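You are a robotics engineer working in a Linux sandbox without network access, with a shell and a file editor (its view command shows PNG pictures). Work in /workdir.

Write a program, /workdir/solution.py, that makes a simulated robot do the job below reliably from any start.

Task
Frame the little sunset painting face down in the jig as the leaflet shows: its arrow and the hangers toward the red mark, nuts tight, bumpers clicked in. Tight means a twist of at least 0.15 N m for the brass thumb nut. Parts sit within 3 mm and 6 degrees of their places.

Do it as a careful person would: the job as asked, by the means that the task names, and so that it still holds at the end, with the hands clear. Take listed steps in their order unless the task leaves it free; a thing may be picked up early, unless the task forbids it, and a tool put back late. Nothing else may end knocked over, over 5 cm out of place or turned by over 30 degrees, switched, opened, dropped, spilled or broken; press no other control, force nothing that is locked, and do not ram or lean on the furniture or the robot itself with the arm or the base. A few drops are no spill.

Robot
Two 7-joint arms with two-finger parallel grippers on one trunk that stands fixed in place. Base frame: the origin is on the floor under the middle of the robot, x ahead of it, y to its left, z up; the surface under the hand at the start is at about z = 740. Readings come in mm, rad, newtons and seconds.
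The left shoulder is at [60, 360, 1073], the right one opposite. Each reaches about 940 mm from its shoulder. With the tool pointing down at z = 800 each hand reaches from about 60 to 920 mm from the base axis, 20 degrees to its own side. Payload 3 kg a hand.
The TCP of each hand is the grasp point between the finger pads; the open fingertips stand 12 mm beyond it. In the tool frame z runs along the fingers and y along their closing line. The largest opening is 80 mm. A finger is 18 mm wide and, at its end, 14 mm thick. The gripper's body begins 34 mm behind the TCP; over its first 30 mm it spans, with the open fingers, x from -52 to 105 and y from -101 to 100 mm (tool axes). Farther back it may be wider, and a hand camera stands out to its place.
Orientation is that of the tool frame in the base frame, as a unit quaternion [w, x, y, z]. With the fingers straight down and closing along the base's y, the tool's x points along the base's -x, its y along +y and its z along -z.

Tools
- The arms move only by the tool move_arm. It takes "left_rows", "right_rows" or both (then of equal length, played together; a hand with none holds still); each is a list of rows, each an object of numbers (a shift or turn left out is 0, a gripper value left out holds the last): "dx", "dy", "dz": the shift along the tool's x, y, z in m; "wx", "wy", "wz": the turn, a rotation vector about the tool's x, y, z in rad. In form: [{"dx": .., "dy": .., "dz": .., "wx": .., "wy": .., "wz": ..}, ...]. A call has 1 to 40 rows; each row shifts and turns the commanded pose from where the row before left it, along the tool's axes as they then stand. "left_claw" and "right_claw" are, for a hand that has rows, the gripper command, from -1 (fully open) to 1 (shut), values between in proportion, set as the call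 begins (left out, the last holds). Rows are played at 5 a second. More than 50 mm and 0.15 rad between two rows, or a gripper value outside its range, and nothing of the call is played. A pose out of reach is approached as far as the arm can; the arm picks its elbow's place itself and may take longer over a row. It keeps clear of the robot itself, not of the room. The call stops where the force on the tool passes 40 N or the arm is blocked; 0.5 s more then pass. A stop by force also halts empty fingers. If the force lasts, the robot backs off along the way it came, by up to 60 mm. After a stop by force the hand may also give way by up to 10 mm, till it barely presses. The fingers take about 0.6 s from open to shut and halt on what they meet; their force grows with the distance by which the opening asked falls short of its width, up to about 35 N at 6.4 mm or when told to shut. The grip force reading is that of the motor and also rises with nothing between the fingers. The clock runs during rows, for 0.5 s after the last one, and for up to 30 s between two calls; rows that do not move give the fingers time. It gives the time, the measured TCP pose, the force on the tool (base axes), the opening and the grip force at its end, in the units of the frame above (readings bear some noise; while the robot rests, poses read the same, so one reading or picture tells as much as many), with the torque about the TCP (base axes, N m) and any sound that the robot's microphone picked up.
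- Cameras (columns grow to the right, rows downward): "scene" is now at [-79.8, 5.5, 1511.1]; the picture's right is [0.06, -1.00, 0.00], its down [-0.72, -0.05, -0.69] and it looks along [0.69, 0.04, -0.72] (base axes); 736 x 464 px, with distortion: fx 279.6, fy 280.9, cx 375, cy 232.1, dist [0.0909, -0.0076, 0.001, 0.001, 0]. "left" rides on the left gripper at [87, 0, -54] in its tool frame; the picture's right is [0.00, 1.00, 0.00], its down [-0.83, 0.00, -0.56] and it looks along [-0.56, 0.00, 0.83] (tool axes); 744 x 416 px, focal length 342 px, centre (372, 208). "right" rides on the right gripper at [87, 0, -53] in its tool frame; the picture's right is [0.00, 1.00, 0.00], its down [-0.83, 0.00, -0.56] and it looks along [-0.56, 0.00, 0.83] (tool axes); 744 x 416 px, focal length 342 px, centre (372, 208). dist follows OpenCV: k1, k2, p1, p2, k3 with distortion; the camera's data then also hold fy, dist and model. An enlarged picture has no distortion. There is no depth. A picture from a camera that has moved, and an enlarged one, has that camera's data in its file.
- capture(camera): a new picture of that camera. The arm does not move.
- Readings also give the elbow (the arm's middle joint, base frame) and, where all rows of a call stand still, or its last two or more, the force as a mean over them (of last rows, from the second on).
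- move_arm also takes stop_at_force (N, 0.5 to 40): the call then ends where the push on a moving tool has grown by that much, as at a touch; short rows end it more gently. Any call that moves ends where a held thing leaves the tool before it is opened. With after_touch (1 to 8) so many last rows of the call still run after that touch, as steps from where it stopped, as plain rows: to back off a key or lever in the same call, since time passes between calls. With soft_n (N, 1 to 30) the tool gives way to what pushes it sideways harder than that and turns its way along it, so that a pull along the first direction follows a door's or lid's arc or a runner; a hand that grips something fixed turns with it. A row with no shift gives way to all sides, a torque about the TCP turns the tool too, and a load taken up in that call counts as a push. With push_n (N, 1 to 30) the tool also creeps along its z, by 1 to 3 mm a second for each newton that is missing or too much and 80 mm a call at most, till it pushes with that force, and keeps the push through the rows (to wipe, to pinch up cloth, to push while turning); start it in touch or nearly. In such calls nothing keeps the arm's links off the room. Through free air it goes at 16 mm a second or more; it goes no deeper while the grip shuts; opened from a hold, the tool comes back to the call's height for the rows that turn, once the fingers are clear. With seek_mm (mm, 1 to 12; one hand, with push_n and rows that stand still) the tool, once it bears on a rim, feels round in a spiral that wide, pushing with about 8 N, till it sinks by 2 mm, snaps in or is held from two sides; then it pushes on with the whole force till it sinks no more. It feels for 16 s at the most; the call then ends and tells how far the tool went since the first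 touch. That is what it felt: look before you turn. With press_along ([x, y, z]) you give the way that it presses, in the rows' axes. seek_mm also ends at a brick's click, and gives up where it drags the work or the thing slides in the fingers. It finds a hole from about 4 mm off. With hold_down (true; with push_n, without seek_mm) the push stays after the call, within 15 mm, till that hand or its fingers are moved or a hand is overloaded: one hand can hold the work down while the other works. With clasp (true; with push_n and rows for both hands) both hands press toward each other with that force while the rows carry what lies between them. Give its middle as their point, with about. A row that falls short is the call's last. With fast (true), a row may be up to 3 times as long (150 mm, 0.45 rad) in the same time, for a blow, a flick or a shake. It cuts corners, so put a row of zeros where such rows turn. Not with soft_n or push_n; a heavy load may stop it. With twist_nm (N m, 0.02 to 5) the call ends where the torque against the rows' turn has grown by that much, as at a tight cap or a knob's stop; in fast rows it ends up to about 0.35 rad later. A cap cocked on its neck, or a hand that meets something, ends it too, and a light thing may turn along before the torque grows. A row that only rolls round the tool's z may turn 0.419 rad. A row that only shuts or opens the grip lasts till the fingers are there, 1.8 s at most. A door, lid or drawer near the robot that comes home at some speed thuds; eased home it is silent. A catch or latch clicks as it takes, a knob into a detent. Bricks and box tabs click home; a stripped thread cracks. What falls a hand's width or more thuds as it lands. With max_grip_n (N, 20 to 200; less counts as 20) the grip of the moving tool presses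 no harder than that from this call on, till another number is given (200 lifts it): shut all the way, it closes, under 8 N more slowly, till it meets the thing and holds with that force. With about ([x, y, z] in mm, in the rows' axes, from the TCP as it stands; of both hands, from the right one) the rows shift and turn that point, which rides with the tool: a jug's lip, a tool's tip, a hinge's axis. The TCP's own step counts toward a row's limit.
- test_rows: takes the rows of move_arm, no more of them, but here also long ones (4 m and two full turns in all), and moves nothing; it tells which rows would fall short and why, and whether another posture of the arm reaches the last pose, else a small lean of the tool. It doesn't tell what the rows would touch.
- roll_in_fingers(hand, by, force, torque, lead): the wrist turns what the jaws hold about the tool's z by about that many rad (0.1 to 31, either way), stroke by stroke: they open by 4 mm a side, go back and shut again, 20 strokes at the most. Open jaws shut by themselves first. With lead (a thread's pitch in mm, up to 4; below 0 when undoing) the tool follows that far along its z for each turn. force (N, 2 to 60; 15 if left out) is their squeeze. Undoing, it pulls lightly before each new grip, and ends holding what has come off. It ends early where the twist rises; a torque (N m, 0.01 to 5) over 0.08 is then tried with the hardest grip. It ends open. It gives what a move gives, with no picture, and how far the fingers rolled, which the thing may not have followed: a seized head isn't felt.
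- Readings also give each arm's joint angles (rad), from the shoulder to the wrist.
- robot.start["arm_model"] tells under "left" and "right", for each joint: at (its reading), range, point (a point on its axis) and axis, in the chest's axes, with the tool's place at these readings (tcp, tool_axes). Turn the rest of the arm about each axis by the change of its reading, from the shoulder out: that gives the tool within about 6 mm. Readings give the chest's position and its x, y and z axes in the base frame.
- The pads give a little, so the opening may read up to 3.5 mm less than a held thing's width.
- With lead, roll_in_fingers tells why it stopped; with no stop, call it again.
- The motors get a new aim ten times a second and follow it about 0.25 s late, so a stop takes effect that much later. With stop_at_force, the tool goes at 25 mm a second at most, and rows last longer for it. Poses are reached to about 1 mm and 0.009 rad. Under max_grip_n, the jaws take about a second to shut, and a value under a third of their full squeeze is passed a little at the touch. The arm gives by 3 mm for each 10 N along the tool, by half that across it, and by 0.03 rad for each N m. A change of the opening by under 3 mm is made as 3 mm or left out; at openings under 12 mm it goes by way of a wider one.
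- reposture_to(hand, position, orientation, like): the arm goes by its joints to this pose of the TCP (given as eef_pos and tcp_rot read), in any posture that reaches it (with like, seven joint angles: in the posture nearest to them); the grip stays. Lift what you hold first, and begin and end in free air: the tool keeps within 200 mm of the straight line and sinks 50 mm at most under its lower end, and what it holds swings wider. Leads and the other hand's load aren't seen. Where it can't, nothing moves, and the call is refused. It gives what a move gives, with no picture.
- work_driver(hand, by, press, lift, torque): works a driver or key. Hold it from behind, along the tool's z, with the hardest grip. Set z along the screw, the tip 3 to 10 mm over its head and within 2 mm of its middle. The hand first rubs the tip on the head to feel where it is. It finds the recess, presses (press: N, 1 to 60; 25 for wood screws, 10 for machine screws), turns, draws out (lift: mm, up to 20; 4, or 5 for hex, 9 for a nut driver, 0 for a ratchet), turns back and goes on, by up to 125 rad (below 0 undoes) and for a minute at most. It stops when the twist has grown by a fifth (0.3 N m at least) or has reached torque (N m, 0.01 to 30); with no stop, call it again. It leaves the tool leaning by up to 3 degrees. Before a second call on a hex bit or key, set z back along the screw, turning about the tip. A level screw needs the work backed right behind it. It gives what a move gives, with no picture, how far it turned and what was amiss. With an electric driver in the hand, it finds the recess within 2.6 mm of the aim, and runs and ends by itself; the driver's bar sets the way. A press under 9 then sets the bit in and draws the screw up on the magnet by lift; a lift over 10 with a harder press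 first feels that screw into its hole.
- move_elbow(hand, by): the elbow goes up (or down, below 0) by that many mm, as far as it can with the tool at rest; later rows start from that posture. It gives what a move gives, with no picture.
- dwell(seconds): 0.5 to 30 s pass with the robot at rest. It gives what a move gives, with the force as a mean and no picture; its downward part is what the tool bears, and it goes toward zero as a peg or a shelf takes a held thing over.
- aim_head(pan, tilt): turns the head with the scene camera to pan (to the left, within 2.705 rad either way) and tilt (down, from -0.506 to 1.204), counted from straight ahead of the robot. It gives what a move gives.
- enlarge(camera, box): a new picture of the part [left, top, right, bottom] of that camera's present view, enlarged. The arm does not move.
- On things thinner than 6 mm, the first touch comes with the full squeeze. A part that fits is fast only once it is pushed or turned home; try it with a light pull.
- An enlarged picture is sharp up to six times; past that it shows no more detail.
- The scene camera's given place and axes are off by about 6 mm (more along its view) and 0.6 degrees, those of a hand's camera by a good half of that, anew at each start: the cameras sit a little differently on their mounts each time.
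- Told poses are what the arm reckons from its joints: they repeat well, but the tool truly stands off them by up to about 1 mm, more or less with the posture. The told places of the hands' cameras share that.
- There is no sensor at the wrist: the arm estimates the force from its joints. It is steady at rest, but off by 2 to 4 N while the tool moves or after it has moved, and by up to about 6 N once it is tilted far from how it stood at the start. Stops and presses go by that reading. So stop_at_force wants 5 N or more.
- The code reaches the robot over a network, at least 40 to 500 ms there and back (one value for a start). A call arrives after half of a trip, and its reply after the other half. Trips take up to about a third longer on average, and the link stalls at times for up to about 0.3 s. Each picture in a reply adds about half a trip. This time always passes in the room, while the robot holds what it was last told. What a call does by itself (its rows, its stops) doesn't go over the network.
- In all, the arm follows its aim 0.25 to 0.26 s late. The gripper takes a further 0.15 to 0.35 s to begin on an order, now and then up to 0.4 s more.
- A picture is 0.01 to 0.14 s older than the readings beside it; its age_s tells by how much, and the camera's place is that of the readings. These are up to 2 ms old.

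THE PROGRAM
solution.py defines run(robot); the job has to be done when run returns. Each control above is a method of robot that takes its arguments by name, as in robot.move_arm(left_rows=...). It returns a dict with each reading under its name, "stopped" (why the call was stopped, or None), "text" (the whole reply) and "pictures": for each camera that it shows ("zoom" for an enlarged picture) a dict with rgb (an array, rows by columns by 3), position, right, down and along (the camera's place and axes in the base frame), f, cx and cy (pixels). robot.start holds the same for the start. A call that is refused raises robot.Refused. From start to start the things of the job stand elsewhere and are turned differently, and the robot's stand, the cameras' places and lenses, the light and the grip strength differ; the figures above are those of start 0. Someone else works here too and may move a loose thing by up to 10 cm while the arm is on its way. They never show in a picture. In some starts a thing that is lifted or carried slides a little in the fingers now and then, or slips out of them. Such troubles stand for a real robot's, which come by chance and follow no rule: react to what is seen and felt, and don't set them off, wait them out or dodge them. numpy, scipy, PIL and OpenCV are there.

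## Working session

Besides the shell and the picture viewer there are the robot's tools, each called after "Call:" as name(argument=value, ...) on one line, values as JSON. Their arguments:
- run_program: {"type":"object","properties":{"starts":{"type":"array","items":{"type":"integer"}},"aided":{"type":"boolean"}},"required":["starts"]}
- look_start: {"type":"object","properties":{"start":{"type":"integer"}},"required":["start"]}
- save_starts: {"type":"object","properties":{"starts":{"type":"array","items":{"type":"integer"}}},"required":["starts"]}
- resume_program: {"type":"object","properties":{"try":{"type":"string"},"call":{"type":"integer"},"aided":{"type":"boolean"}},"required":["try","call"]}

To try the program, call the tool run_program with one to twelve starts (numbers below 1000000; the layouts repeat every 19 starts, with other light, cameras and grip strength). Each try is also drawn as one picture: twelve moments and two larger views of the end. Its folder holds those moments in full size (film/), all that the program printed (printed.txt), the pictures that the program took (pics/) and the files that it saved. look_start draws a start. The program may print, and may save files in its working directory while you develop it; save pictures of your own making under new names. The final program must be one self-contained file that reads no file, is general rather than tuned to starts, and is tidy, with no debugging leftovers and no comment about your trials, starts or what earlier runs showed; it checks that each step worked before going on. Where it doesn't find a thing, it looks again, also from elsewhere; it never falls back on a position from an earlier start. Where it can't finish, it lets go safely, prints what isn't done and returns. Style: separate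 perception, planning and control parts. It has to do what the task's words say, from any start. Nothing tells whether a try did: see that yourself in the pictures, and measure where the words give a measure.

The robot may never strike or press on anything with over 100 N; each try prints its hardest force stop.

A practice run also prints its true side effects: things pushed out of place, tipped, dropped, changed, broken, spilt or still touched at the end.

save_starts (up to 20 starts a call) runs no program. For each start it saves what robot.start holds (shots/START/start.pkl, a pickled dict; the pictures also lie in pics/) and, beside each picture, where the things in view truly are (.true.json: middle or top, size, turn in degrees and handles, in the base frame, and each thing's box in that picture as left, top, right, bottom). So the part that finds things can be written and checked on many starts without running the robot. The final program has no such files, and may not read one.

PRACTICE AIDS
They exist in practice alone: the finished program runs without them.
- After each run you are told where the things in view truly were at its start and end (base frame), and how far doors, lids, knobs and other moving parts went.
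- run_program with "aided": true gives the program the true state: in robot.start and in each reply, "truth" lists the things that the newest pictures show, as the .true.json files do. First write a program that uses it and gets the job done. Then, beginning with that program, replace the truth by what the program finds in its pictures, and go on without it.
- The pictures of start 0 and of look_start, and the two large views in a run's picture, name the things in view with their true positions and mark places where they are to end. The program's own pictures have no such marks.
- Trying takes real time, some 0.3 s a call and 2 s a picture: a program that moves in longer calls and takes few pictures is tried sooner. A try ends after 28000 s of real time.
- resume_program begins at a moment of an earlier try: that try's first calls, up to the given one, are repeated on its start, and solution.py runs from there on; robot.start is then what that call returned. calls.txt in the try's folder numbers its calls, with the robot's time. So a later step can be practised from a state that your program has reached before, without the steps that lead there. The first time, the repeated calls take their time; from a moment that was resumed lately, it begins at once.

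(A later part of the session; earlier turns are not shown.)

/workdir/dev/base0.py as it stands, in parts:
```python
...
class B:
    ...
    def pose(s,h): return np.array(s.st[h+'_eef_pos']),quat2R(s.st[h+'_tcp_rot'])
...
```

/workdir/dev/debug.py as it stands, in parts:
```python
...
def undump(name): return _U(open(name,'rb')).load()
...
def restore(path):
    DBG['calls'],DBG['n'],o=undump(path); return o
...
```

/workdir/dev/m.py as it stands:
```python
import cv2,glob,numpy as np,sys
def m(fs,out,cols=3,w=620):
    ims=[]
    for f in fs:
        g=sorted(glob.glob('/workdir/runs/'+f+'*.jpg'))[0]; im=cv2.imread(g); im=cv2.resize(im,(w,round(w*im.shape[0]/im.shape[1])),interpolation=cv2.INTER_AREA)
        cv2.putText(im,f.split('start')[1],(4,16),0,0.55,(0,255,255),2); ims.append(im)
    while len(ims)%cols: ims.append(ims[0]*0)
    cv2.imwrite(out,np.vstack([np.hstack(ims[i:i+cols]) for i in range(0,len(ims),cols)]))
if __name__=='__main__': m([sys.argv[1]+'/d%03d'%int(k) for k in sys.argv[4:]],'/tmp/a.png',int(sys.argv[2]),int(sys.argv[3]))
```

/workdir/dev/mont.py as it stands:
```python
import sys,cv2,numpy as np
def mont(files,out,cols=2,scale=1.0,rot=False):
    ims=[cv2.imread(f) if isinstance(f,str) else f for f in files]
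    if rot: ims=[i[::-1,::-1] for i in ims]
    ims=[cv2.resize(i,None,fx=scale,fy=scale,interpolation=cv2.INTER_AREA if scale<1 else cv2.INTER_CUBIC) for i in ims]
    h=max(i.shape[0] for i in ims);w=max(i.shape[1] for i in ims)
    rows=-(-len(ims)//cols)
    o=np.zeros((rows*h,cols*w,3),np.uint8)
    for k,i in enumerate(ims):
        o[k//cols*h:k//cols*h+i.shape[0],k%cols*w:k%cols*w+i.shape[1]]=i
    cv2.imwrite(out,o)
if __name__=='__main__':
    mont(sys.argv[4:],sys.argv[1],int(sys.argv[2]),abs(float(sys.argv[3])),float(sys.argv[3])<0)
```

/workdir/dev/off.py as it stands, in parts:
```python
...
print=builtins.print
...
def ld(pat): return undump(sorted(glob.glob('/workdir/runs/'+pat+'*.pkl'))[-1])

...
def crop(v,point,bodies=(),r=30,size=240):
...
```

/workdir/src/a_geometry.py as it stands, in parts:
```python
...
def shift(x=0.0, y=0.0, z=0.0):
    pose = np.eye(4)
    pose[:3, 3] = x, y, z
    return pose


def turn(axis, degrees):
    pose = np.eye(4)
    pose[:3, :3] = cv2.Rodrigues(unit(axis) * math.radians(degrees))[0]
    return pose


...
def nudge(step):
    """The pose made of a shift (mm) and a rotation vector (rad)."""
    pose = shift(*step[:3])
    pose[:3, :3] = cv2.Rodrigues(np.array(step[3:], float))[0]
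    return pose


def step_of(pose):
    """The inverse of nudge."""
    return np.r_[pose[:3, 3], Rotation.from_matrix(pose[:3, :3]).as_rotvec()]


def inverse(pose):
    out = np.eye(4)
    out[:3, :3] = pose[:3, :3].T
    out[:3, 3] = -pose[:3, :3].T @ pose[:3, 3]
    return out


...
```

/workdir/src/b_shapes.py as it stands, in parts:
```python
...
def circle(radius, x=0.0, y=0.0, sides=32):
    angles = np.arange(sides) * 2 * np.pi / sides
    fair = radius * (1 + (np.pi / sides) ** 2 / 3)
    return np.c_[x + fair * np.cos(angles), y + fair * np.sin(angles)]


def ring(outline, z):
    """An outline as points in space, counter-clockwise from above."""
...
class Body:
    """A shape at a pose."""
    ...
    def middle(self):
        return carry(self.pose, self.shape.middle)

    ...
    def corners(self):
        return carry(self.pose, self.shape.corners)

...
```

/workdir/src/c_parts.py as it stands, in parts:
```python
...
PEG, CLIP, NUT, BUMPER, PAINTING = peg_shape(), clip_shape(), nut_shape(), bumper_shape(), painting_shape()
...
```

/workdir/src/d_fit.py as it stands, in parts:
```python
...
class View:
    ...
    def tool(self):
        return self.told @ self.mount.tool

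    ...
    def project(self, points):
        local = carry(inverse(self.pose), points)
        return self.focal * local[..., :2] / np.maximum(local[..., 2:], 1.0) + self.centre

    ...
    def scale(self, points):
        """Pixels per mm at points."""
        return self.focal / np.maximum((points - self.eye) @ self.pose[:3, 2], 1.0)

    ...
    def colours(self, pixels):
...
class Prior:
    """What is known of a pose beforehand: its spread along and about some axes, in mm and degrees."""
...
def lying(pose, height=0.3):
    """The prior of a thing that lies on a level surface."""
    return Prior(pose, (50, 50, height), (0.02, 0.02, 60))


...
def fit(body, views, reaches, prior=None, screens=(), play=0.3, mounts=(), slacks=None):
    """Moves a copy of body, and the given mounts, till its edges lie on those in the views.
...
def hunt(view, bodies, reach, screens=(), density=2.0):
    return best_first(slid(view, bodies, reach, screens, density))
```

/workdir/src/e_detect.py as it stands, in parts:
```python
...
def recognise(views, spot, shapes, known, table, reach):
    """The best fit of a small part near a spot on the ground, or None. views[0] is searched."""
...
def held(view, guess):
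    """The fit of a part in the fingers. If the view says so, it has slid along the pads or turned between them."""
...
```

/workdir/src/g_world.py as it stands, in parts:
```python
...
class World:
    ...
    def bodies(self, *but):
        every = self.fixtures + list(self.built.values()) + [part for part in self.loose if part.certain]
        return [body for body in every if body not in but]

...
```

View /tmp/a.png

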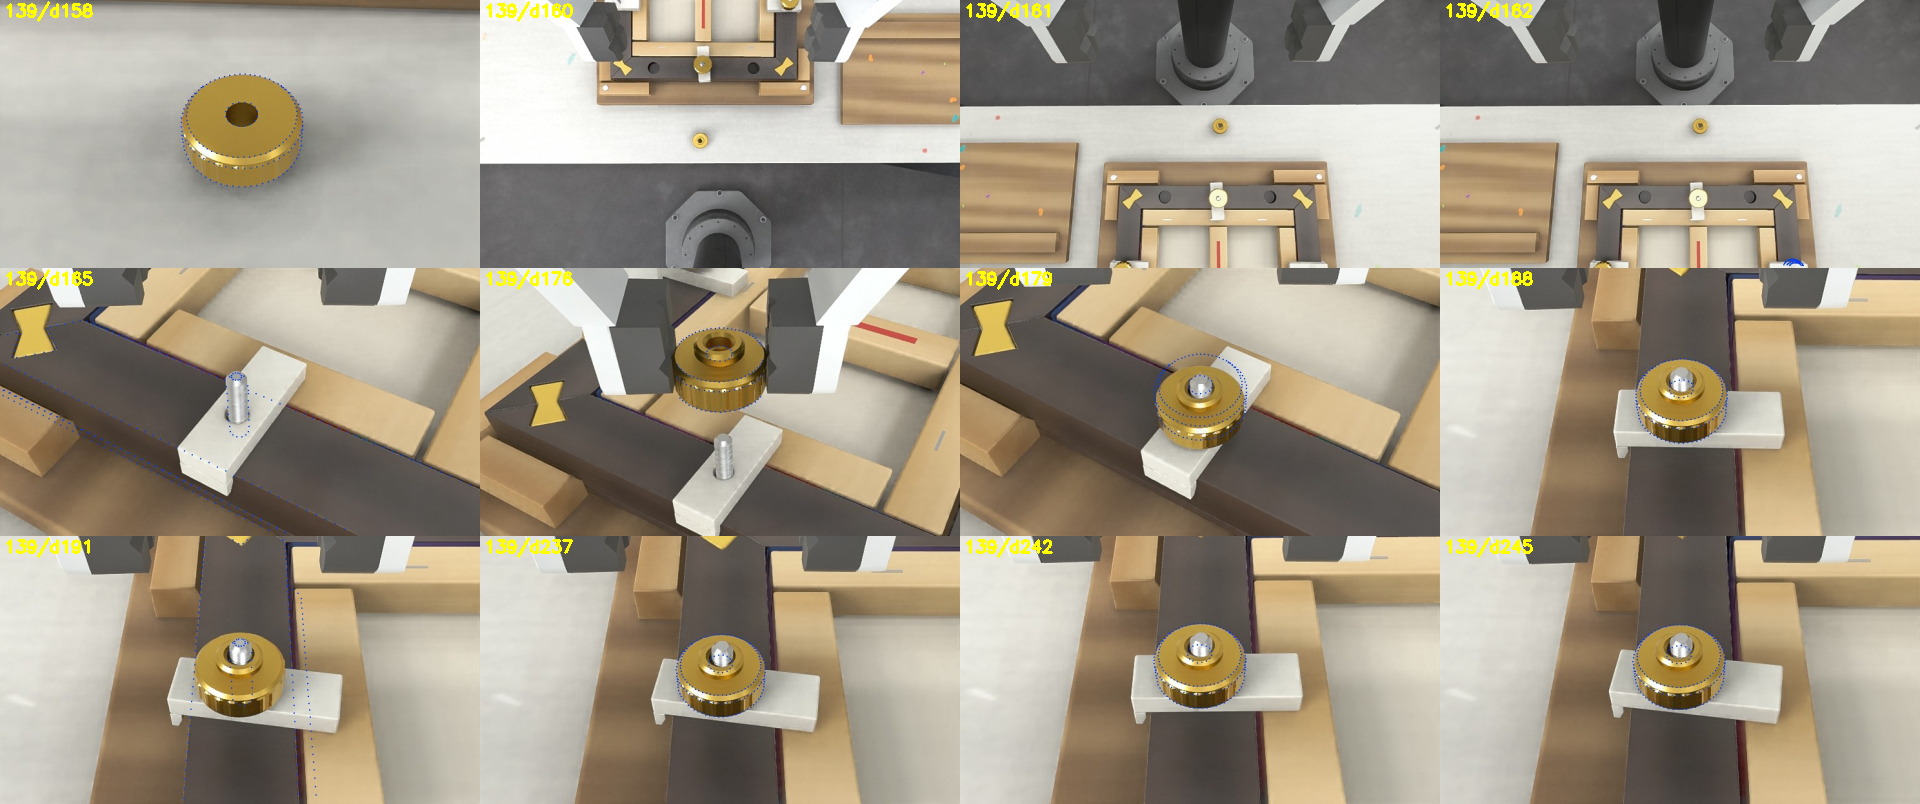

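```bash
cd /workdir && cat > /tmp/t8.py <<'E'
exec(open('/workdir/dev/off.py').read())
crew=restore('/workdir/runs/045_start139/ck_clips.pkl'); w=crew.world
w.loose=[p for p in w.loose if p.shape is not NUT]
ims=[]
def flipped(b): return Body(NUT,b.pose@shift(z=11)@turn(X,180))
for n in (168,169,170,173,174):
    v,(b,)=ld(f'045_start139/d{n:03d}')
    out=[]
    for c in (b,flipped(b)):
        g=hunt(v,[c],4)[0]
        m=fit(g[1],[v],(2,1.5,1,0.7),lying(c.pose,0.02)); m2=fit(g[1],[v],(3, 2.5, 2, 1.5, 1, 1), Prior(g[1].pose, (5, 5, 2), (8, 8, 15)))
        out.append(f"up={c.pose[2,2]:.0f} hunt{g[0]:.2f} s={m.support:.2f} ev={m.evidence:.0f} merit={m.merit:.0f} | free s={m2.support:.2f} merit={m2.merit:.0f} z={m2.body.middle[2]:.1f}")
        ims.append(crop(v,b.middle,[m.body],20,300))
    print(n,*out,sep='\n   ')
    r=recognise([v],np.r_[b.middle[:2],w.table],[NUT],w.bodies(),w.table,15); print('   recognise',round(r.body.pose[2,2],2),round(r.support,2),round(r.merit))
cv2.imwrite('/tmp/a.png',np.vstack([np.hstack(ims[0::2]),np.hstack(ims[1::2])]))
E
python3 /tmp/t8.py; sed -n '276p;284p' runs/045_start139/log.txt
```

```text
168
   up=-1 hunt0.70 s=0.69 ev=74 merit=35 | free s=0.70 merit=37 z=746.2
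   up=1 hunt0.83 s=0.71 ev=58 merit=29 | free s=0.74 merit=33 z=744.1
   recognise -1.0 0.69 36
169
   up=-1 hunt0.82 s=0.79 ev=83 merit=52 | free s=0.81 merit=54 z=748.4
   up=1 hunt0.86 s=0.77 ev=61 merit=36 | free s=0.68 merit=24 z=749.4
   recognise -1.0 0.83 59
170
   up=-1 hunt0.83 s=0.80 ev=84 merit=53 | free s=0.82 merit=57 z=747.8
   up=1 hunt0.89 s=0.62 ev=50 merit=19 | free s=0.68 merit=23 z=746.7
   recognise -1.0 0.82 56
173
   up=1 hunt0.83 s=0.70 ev=57 merit=28 | free s=0.72 merit=30 z=744.9
   up=-1 hunt0.68 s=0.71 ev=77 merit=39 | free s=0.68 merit=35 z=745.7
   recognise 1.0 0.7 28
174
   up=1 hunt0.76 s=0.78 ev=63 merit=38 | free s=0.83 merit=45 z=743.0
   up=-1 hunt0.68 s=0.75 ev=77 merit=43 | free s=0.73 merit=41 z=745.4
   recognise -1.0 0.72 40
bu87/1.1 bu84/1.1 cl40/1.5 bu50/1.0 bu43/1.2 cl50/1.9 nu75 bu43/1.9 | missing {} ['ji', 'le', 'ea', 'ra', 'bo']
bu87/1.1 bu84/1.1 cl40/1.5 bu50/1.0 bu43/1.2 bu43/1.9 cl50/1.16 nu69 cl50/1.12 bu50/1.0 | missing {} ['ji', 'le', 'ea', 'ra', 'bo']
```

View /tmp/a.png

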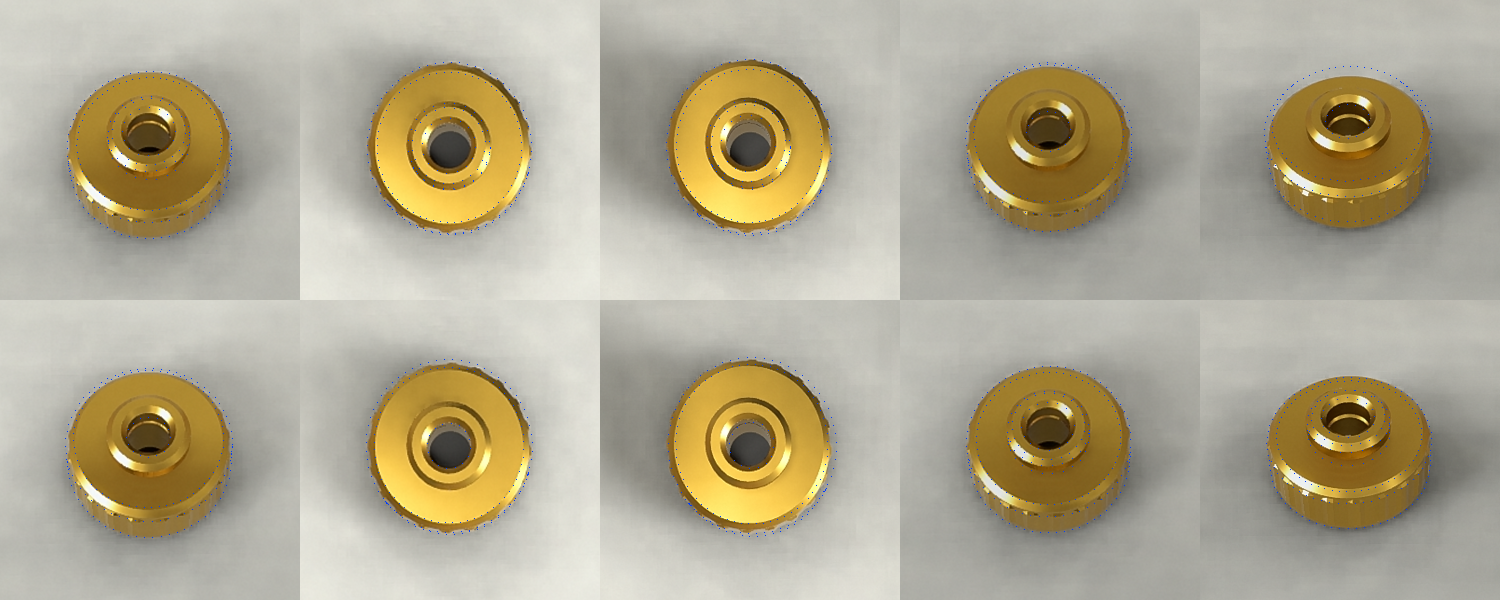

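```bash
cd /workdir && sed -n '754,764p' runs/045_start139/calls.txt | cut -c1-420; cat > /tmp/t9.py <<'E'
exec(open('/workdir/dev/off.py').read())
def ringy(view,nut):
    top=nut.corners[:,2].max()
    points=np.array([ring(circle(r,*nut.middle[:2],sides=24),top) for r in np.arange(4.2,7.1,0.4)])
    shades=view.colours(view.project(points)).mean(2)
    return np.median(np.ptp(shades,axis=0)/(shades.mean(0)+25))
res=[]
for f in sorted(glob.glob('/workdir/runs/04[2345]_start*/d*examine_nut.pkl')+glob.glob('/workdir/runs/045_start*/d*load_nut.pkl')):
    try: v,(b,)=undump(f)
    except Exception as e: continue
    if abs(b.pose[2,2])>0.95: res.append((ringy(v,b),b.pose[2,2],f[14:-4],v.scale(b.middle)))
res.sort()
print(len(res),np.percentile([r[0] for r in res],[0,50,90,95]))
for r in res:
    if r[0]>0.08 or r[1]<0: print(f"{r[0]:.2f} {r[1]:.0f} {r[2]} {r[3]:.1f}")
E
python3 /tmp/t9.py
```

```text
754 1509.6 s move_arm
755 1509.9 s enlarge
756 1515.2 s reposture_to
757 1516.2 s move_arm
758 1516.7 s enlarge
759 1518.9 s move_arm
760 1519.2 s enlarge
761 1522.4 s move_arm
762 1524.0 s move_arm
763 1526.8 s reposture_to
764 1528.3 s move_arm
429 [0.01 0.02 0.04 0.05]
0.08 1 045_start141/d114_load_nut 7.4
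0.08 1 043_start52/d162_examine_nut 6.6
0.15 -1 045_start139/d168_examine_nut 6.6
0.23 1 045_start139/d173_examine_nut 6.7
0.28 1 045_start139/d174_examine_nut 8.4
0.38 -1 045_start139/d169_examine_nut 6.6
0.46 -1 045_start139/d170_examine_nut 8.0
0.69 1 045_start139/d176_load_nut 6.8
0.74 1 045_start139/d175_load_nut 13.0
```

```bash
cd /workdir && cat dev/x14.py; grep CHECKPOINT runs/045_start139/log.txt runs/045_start135/log.txt runs/045_start132/log.txt; grep -h -B4 "something is in the way" runs/04[2345]_*/log.txt | grep "lean\|something" | cut -c1-120; echo; grep -h "lean 46\|lean 36" runs/04[45]_*/log.txt | cut -c1-120 | wc -l; sed -i 's/return np.median(np.ptp(shades,axis=0)\/(shades.mean(0)+25))/return np.percentile(np.ptp(shades,axis=0)\/(shades.mean(0)+25),75)/; s/r\[0\]>0.08/r[0]>0.11/' /tmp/t9.py; python3 /tmp/t9.py
```

```text
def run(robot):
    crew=resume(robot,'039_start47/ck_nuts.pkl')
    try: build(crew)
    except (Stuck,Setback) as e: print('Stopped',e)
    withdraw(crew); print('END',undone(crew.world))
runs/045_start139/log.txt:CHECKPOINT survey call 47 t=80.6 real=917
runs/045_start139/log.txt:CHECKPOINT bars call 140 t=298.7 real=1123
runs/045_start139/log.txt:CHECKPOINT pegs call 279 t=533.0 real=1323
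runs/045_start139/log.txt:CHECKPOINT painting call 334 t=644.4 real=1425
runs/045_start139/log.txt:CHECKPOINT clips call 465 t=880.9 real=1630
runs/045_start135/log.txt:CHECKPOINT survey call 47 t=65.4 real=853
runs/045_start132/log.txt:CHECKPOINT survey call 47 t=69.3 real=826
runs/045_start132/log.txt:CHECKPOINT bars call 177 t=313.9 real=1077
runs/045_start132/log.txt:CHECKPOINT pegs call 317 t=512.3 real=1256
runs/045_start132/log.txt:CHECKPOINT painting call 367 t=596.4 real=1336
runs/045_start132/log.txt:CHECKPOINT clips call 587 t=975.9 real=1870
runs/045_start132/log.txt:CHECKPOINT nuts call 1018 t=1800.1 real=3142
[566 d130] clip [341.   3. 749.] left lean 36 w14 -> (array([486., 183., 744.]), 6)
Setback: something is in the way of the clip.
[282 d60] peg [584. -73. 751.] left lean 19 w10 -> (array([ 530., -144.,  755.]), 0)
Setback: something is in the way of the peg.
[888 d195] bumper [ 445. -376.  746.] right lean 46 w14 -> (array([ 629., -318.,  750.]), 12)
Setback: something is in the way of the bumper.
[755 d168] nut [457.  14. 746.] left lean 46 w22 -> (array([504., 225., 753.]), 12)
Setback: something is in the way of the nut.

69
429 [0.01 0.03 0.06 0.09]
0.11 1 045_start137/d151_load_nut 13.2
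0.11 1 045_start132/d178_load_nut 7.3
0.12 1 044_start128/d160_examine_nut 8.0
0.12 1 045_start138/d127_load_nut 6.8
0.13 1 045_start138/d144_load_nut 6.6
0.13 1 045_start140/d117_load_nut 6.8
0.13 1 045_start137/d173_load_nut 6.7
0.15 1 045_start141/d131_load_nut 6.8
0.15 1 045_start139/d126_load_nut 6.6
0.23 -1 045_start139/d168_examine_nut 6.6
0.46 1 045_start139/d173_examine_nut 6.7
0.51 -1 045_start139/d169_examine_nut 6.6
0.57 -1 045_start139/d170_examine_nut 8.0
0.63 1 045_start139/d174_examine_nut 8.4
0.77 1 045_start139/d176_load_nut 6.8
0.89 1 045_start139/d175_load_nut 13.0
```

```bash
cd /workdir && sed -n '163,178p;199,215p' runs/045_start132/log.txt | cut -c1-150; sed -n '478,498p' runs/045_start132/calls.txt | tr '\n' ';'; python3 dev/m.py 045_start132 3 620 103 104 106 108 110 112; python3 - <<'E'
import cv2,numpy as np,glob
a=cv2.imread('/tmp/a.png'); fs=sorted(glob.glob('/workdir/runs/045_start135/d01[89]*.jpg'))
b=np.hstack([cv2.resize(cv2.imread(f),(930,520)) for f in fs]); cv2.imwrite('/tmp/a.png',np.vstack([a,b]))
E
```

```text
  feel enter True -0.09 0.8
  d099_sighted_drilled_bar s=0.97/0.93 [-0.1  0.3  0.   0.   0.   0. ]
  d100_seated_clip s=0.92/0.90 [ 0.9  0.3  0.4  0.  -1.5  0.2]
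  height ('clip', 2) 0.39
[433 d100] clip [ 690. -166.  743.] right lean 19 w14 -> ('clip', 0)
  d101_examine_clip s=0.94/0.91 [ 0.2 -0.   0.  -0.   0.   0. ]
  d102_examine_clip s=0.93/0.91 [-0.2 -0.1 -0.  -0.  -0.   0.1]
  closed take 12.8
  d103_load_clip s=0.79/0.75 [  1.1   0.    3.4   0.  -32.6   0. ]
  d104_load_clip s=0.71/0.81 [-0.  -0.1 -0.   0.1 -1.1  0.1]
  d105_sighted_hanger_bar s=0.83/0.80 [ 0.4 -0.  -0.  -0.   0.   0.1]
  feel enter False 5.38 4.6
STOP[454] move_arm stopped in row 3 (right hand): it sank and bears again, or is held from two sides; the commanded pose is now t
  press enter 6 1.7 797.54 3
  d106_load_clip s=0.76/0.76 [-0.  -0.   0.1  0.1  1.3  0.1]
  d107_sighted_hanger_bar s=0.81/0.75 [-0.3  0.2 -0.   0.   0.  -0. ]
  d114_examine_clip s=0.92/0.91 [-1.2  0.6 -0.2 -0.   0.   0.3]
Setback: the clip does not go into its place.
cl70 bu83/1.0 bu84/1.0 nu73 nu73 nu68/0.41 cl50/1.13 nu65 bu47/1.0 cl92 | missing {} ['ji', 'le', 'ea', 'ra', 'bo']
[522 d116] clip [442. -71. 743.] left lean 7 w14 -> ('clip', 1)
  d117_examine_clip s=0.94/0.90 [-0.4  0.1 -0.1  0.   0.  -0.1]
  d118_examine_clip s=0.96/0.95 [ 0.4 -0.1  0.   0.  -0.  -0. ]
  closed take 12.8
  d119_load_clip s=0.90/0.94 [ 0.1 -0.   0.  -0.   0.4 -0.1]
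  d120_load_clip s=0.87/0.96 [-0.  -0.   0.   0.   0.4  0.1]
  d121_sighted_short_bar s=0.59/0.88 [-0.1  1.6  0.   0.  -0.  -0.3]
  feel enter True -0.1 1.4
  feel enter True 0.1 0.3
  d122_sighted_short_bar s=0.67/0.85 [ 0.2 -0.1  0.   0.  -0.  -0.1]
  d123_seated_clip s=0.94/0.91 [-1.1  0.   1.6 -0.1  2.1  0.1]
  height ('clip', 1) 1.56
[554 d123] clip [ 689. -167.  743.] left lean 19 w14 -> ('clip', 0)
  d124_examine_clip s=0.97/0.94 [-0.7  0.4 -0.1  0.  -0.  -0.2]
478 781.5 s move_arm;479 783.1 s dwell;480 784.3 s move_arm;481 784.4 s enlarge;482 785.4 s move_arm;483 788.6 s move_arm;484 791.8 s move_arm;485 795.0 s move_arm;486 798.2 s move_arm;487 799.4 s move_arm;488 800.6 s move_arm;489 802.1 s move_arm;490 803.7 s dwell;491 820.7 s move_arm;492 821.9 s move_arm;493 822.0 s enlarge;494 822.9 s move_arm;495 826.1 s move_arm;496 829.3 s move_arm;497 831.0 s move_arm;498 832.6 s dwell;
```

View /tmp/a.png

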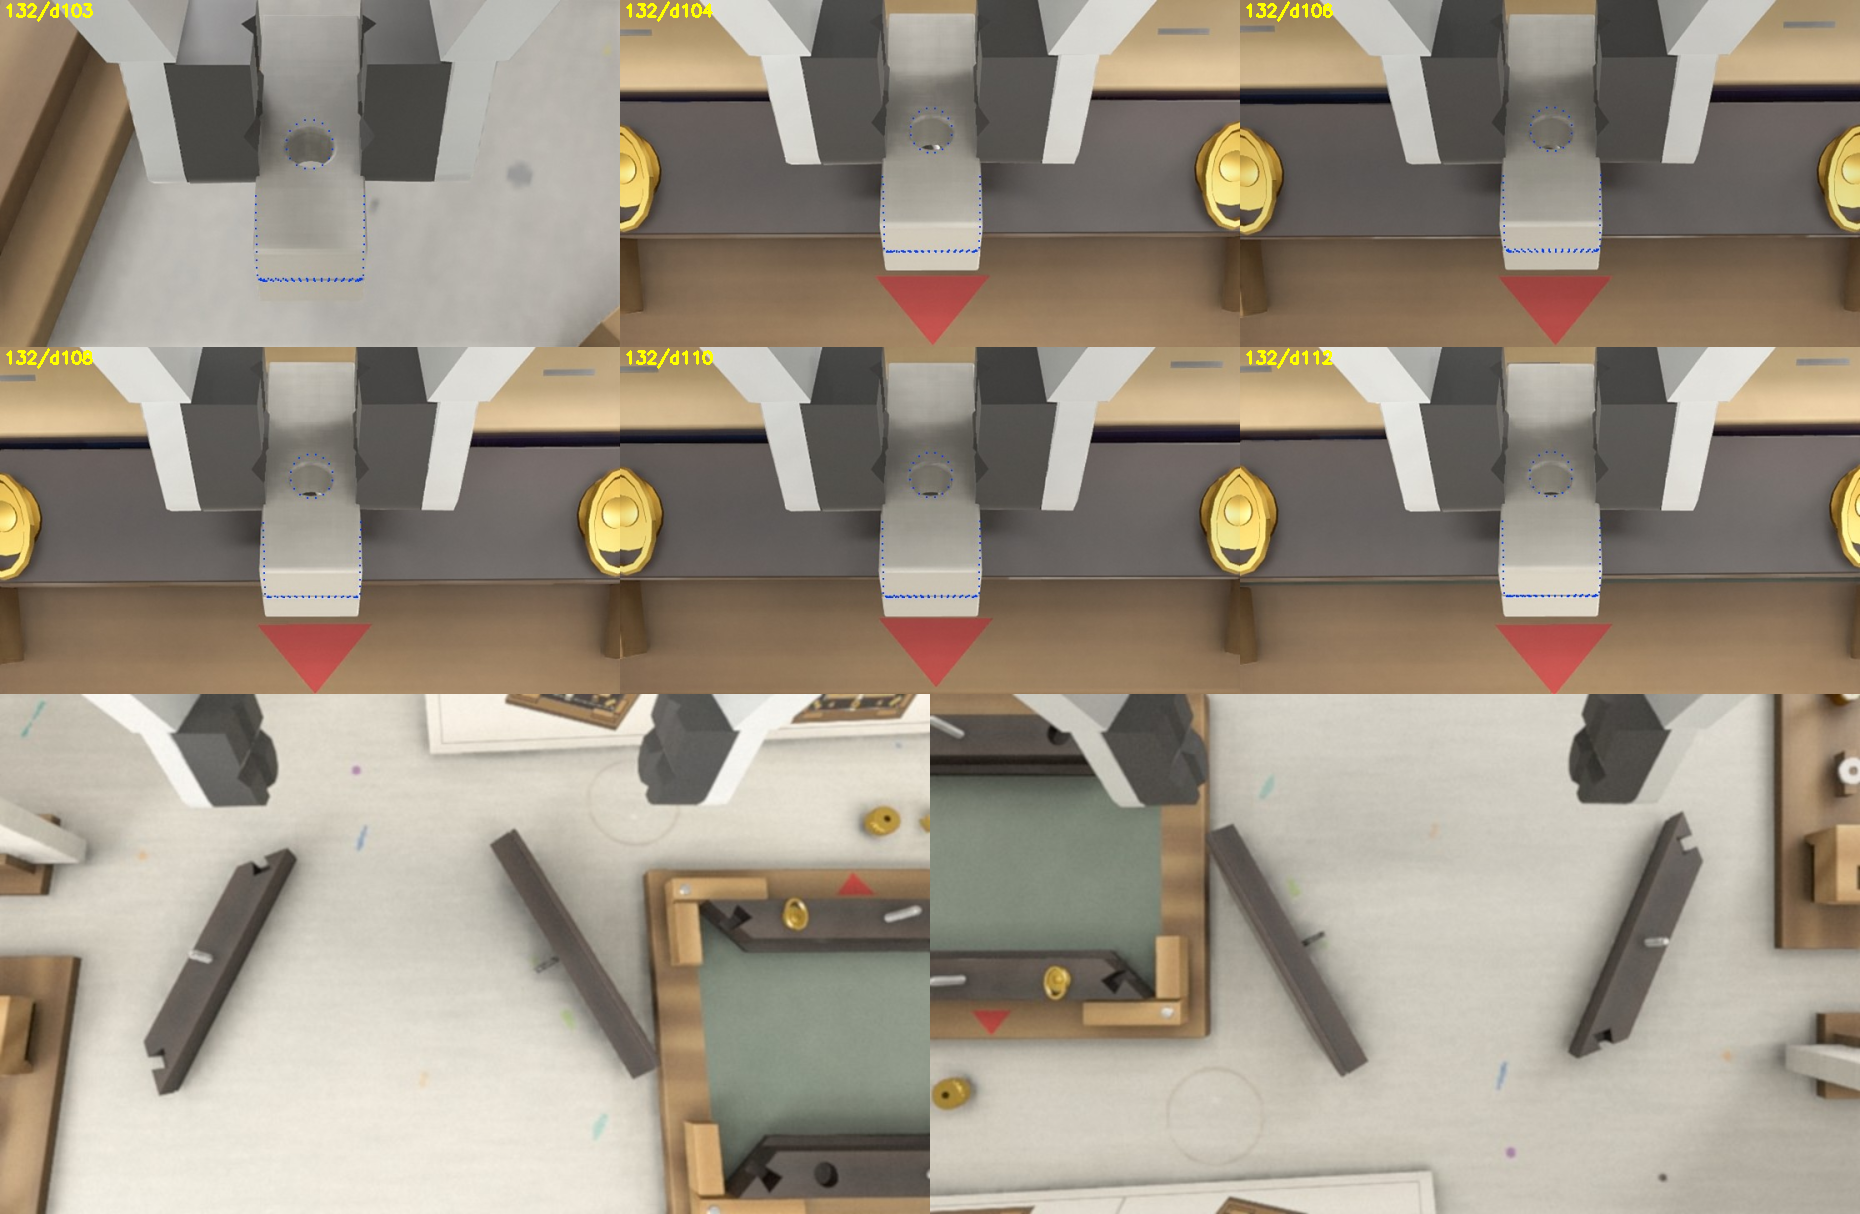

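```bash
cd /workdir && python3 - <<'E'
import glob,re
for f in sorted(glob.glob('runs/04[2345]_start*/log.txt')):
    L=open(f).read().split('\n')
    for i,l in enumerate(L):
        m=re.match(r'\s+(d\d+)_load_(clip|peg|nut|bumper) s=(\S+) \[(.*)\]',l)
        if m:
            e=[float(x) for x in m[4].split()]
            if max(map(abs,e[3:]))>7:
                nxt=next((x for x in L[i+1:i+5] if 'feel' in x or 'examine' in x or '!' in x),'')
                print(f[5:-8],l.strip()[:80],'|',nxt.strip()[:70])
E
cat > /tmp/t10.py <<'E'
exec(open('/workdir/dev/off.py').read())
v,(b,)=ld('045_start132/d103')
nom=inverse(v.tool)@b.pose@inverse(nudge(np.array([1.1,0,3.4,0,-32.6,0])/K))
for n in (103,104,106):
    v,(b,)=ld(f'045_start132/d{n}'); tool=v.tool; g=tool@nom
    for nm,reach,sink,tilt in (('firm',(2,1.5),0.02,1),('loose',(3,2,1.5),3,4)):
        m=fit(Body(CLIP,g),[v],reach+(1,0.7,0.7,0.5,0.4),Prior(g,(2,0.1,sink),(0.1,tilt,0.5),tool[:3,:3]),play=0.01)
        print(n,nm,round(m.support,2),round(m.evidence),(step_of(inverse(g)@m.body.pose)*K).round(1))
    m=held(v,Body(CLIP,g)); print(n,'held',round(m.support,2),round(m.evidence),(step_of(inverse(g)@m.body.pose)*K).round(1))
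E
python3 /tmp/t10.py
```

```text
043_start54 d120_load_clip s=0.72 [ 0.1 -1.   0.3  8.3 -0.   0. ] | d121_examine_clip s=0.87 [-1.3 -0.8 -0.2 -0.9  0.   7.1]
045_start132 d103_load_clip s=0.79/0.75 [  1.1   0.    3.4   0.  -32.6   0. ] | feel enter False 5.38 4.6
045_start137 d168_load_nut s=0.91/0.99 [-2.3 -0.  -1.3  0.1 14.  -0. ] | d169_examine_nut s=0.79/0.85 [-2.1  0.3  0.  -0.  -0.   0. ]
103 firm 0.65 67 [-0.2 -0.   0.2  0.   1.5  0.1]
103 loose 0.66 69 [-0.7 -0.   0.8  0.   2.1  0.1]
103 held 0.65 67 [-0.2 -0.   0.2  0.   1.5  0.1]
104 firm 0.85 87 [-0.3 -0.   0.1  0.   0.6 -0. ]
104 loose 0.87 89 [ 0.1 -0.  -0.3  0.   0.3  0. ]
104 held 0.85 87 [-0.3 -0.   0.1  0.   0.6 -0. ]
106 firm 0.86 89 [-0.2 -0.   0.1  0.   1.5  0.1]
106 loose 0.87 91 [-0.7  0.   0.9  0.   2.3  0.2]
106 held 0.86 89 [-0.2 -0.   0.1  0.   1.5  0.1]
```

```bash
cd /workdir && cat src/a_geometry.py | sed -n 1,115p | grep -A8 "def swing\|def heading\|def placed"; grep -A14 "def clearance\|def gap" src/b_shapes.py; grep -h "closed take" runs/04[45]_*/log.txt | awk '{print $3}' | sort -n | uniq -c | head -5; cat > /tmp/t9.py <<'E'
exec(open('/workdir/dev/off.py').read())
def ringy(view,nut):
    top=nut.corners[:,2].max()
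    points=np.array([ring(circle(r,*nut.middle[:2],sides=24),top) for r in np.arange(4,8.1,0.5)])
    shades=view.colours(view.project(points)).mean(2)
    return np.median(np.abs(np.diff(shades,axis=0)).max(0)/(shades.mean(0)+25))
res=[]
for f in sorted(glob.glob('/workdir/runs/04[2345]_start*/d*examine_nut.pkl')+glob.glob('/workdir/runs/045_start*/d*load_nut.pkl')):
    try: v,(b,)=undump(f)
    except Exception as e: continue
    if abs(b.pose[2,2])>0.95: res.append((ringy(v,b),b.pose[2,2],f[14:-4],v.scale(b.middle)))
res.sort()
print(len(res),np.percentile([r[0] for r in res],[0,50,90,95])*100)
for r in res[-12:]: print(f"{r[0]:.3f} {r[1]:.0f} {r[2]} {r[3]:.1f}")
E
python3 /tmp/t9.py
```

```text
def placed(pose, origin):
    """The pose with the same orientation at another origin."""
    out = pose.copy()
    out[:3, 3] = origin
    return out


def raised(pose, height):
    return shift(z=height) @ pose
--
def heading(direction):
    return math.degrees(math.atan2(direction[1], direction[0]))


def swing(a, b):
    """The least turn that takes direction a to direction b."""
    axis = np.cross(a, b)
    if np.linalg.norm(axis) < 1e-9:
        axis = np.cross(a, X if abs(unit(a)[0]) < 0.9 else Y)
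    return turn(axis, angle_between(a, b))


DOWN = turn(Y, 180)  # the tool pointing down, its camera toward the robot
    def gap(self, points):
        """How far each point is outside at least; below zero it is inside."""
        return (self.planes[:, :3] @ points.T + self.planes[:, 3:]).max(0)

    def hides(self, points, eye):
        """Which points lie behind the solid as seen from eye."""
        rays = eye - points
        length2 = np.sum(rays * rays, axis=1)
        along = np.clip(np.sum((self.middle - points) * rays, axis=1) / length2, 0, 1)
        near = np.linalg.norm(points + along[:, None] * rays - self.middle, axis=1) < self.radius
        hidden = np.zeros(len(points), bool)
        if near.any():
            start = points[near] @ self.planes[:, :3].T + self.planes[:, 3] + 0.03
            rate = rays[near] @ self.planes[:, :3].T
            rate = np.where(np.abs(rate) < 1e-9, 1e-9, rate)
--
    def gap(self, points, beyond=30.0):
        """The least distance of points from the body, or beyond if they are all farther."""
        local, least = carry(inverse(self.pose), points), beyond
        local = local[np.all((local > self.shape.low - beyond) & (local < self.shape.high + beyond), axis=1)]
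        if len(local):
            least = min(least, *(solid.gap(local).min() for solid in self.shape.solids))
        return least

    def clearance(self, other, beyond=30.0):
        if np.linalg.norm(self.middle - other.middle) > self.shape.radius + other.shape.radius + beyond:
            return beyond
        return min(self.gap(carry(other.pose, other.shape.feelers), beyond),
                   other.gap(carry(self.pose, self.shape.feelers), beyond))


      2 9.6
      3 9.7
      1 9.8
     16 9.9
     13 10.0
429 [0.45 1.4  2.42 2.95]
0.043 1 045_start137/d130_load_nut 11.8
0.044 1 045_start137/d127_examine_nut 6.6
0.044 1 045_start141/d113_load_nut 11.8
0.049 1 045_start141/d114_load_nut 7.4
0.056 1 045_start137/d167_examine_nut 8.1
0.108 -1 045_start139/d168_examine_nut 6.6
0.185 1 045_start139/d173_examine_nut 6.7
0.209 1 045_start139/d174_examine_nut 8.4
0.345 1 045_start139/d176_load_nut 6.8
0.351 -1 045_start139/d169_examine_nut 6.6
0.425 -1 045_start139/d170_examine_nut 8.0
0.488 1 045_start139/d175_load_nut 13.0
```

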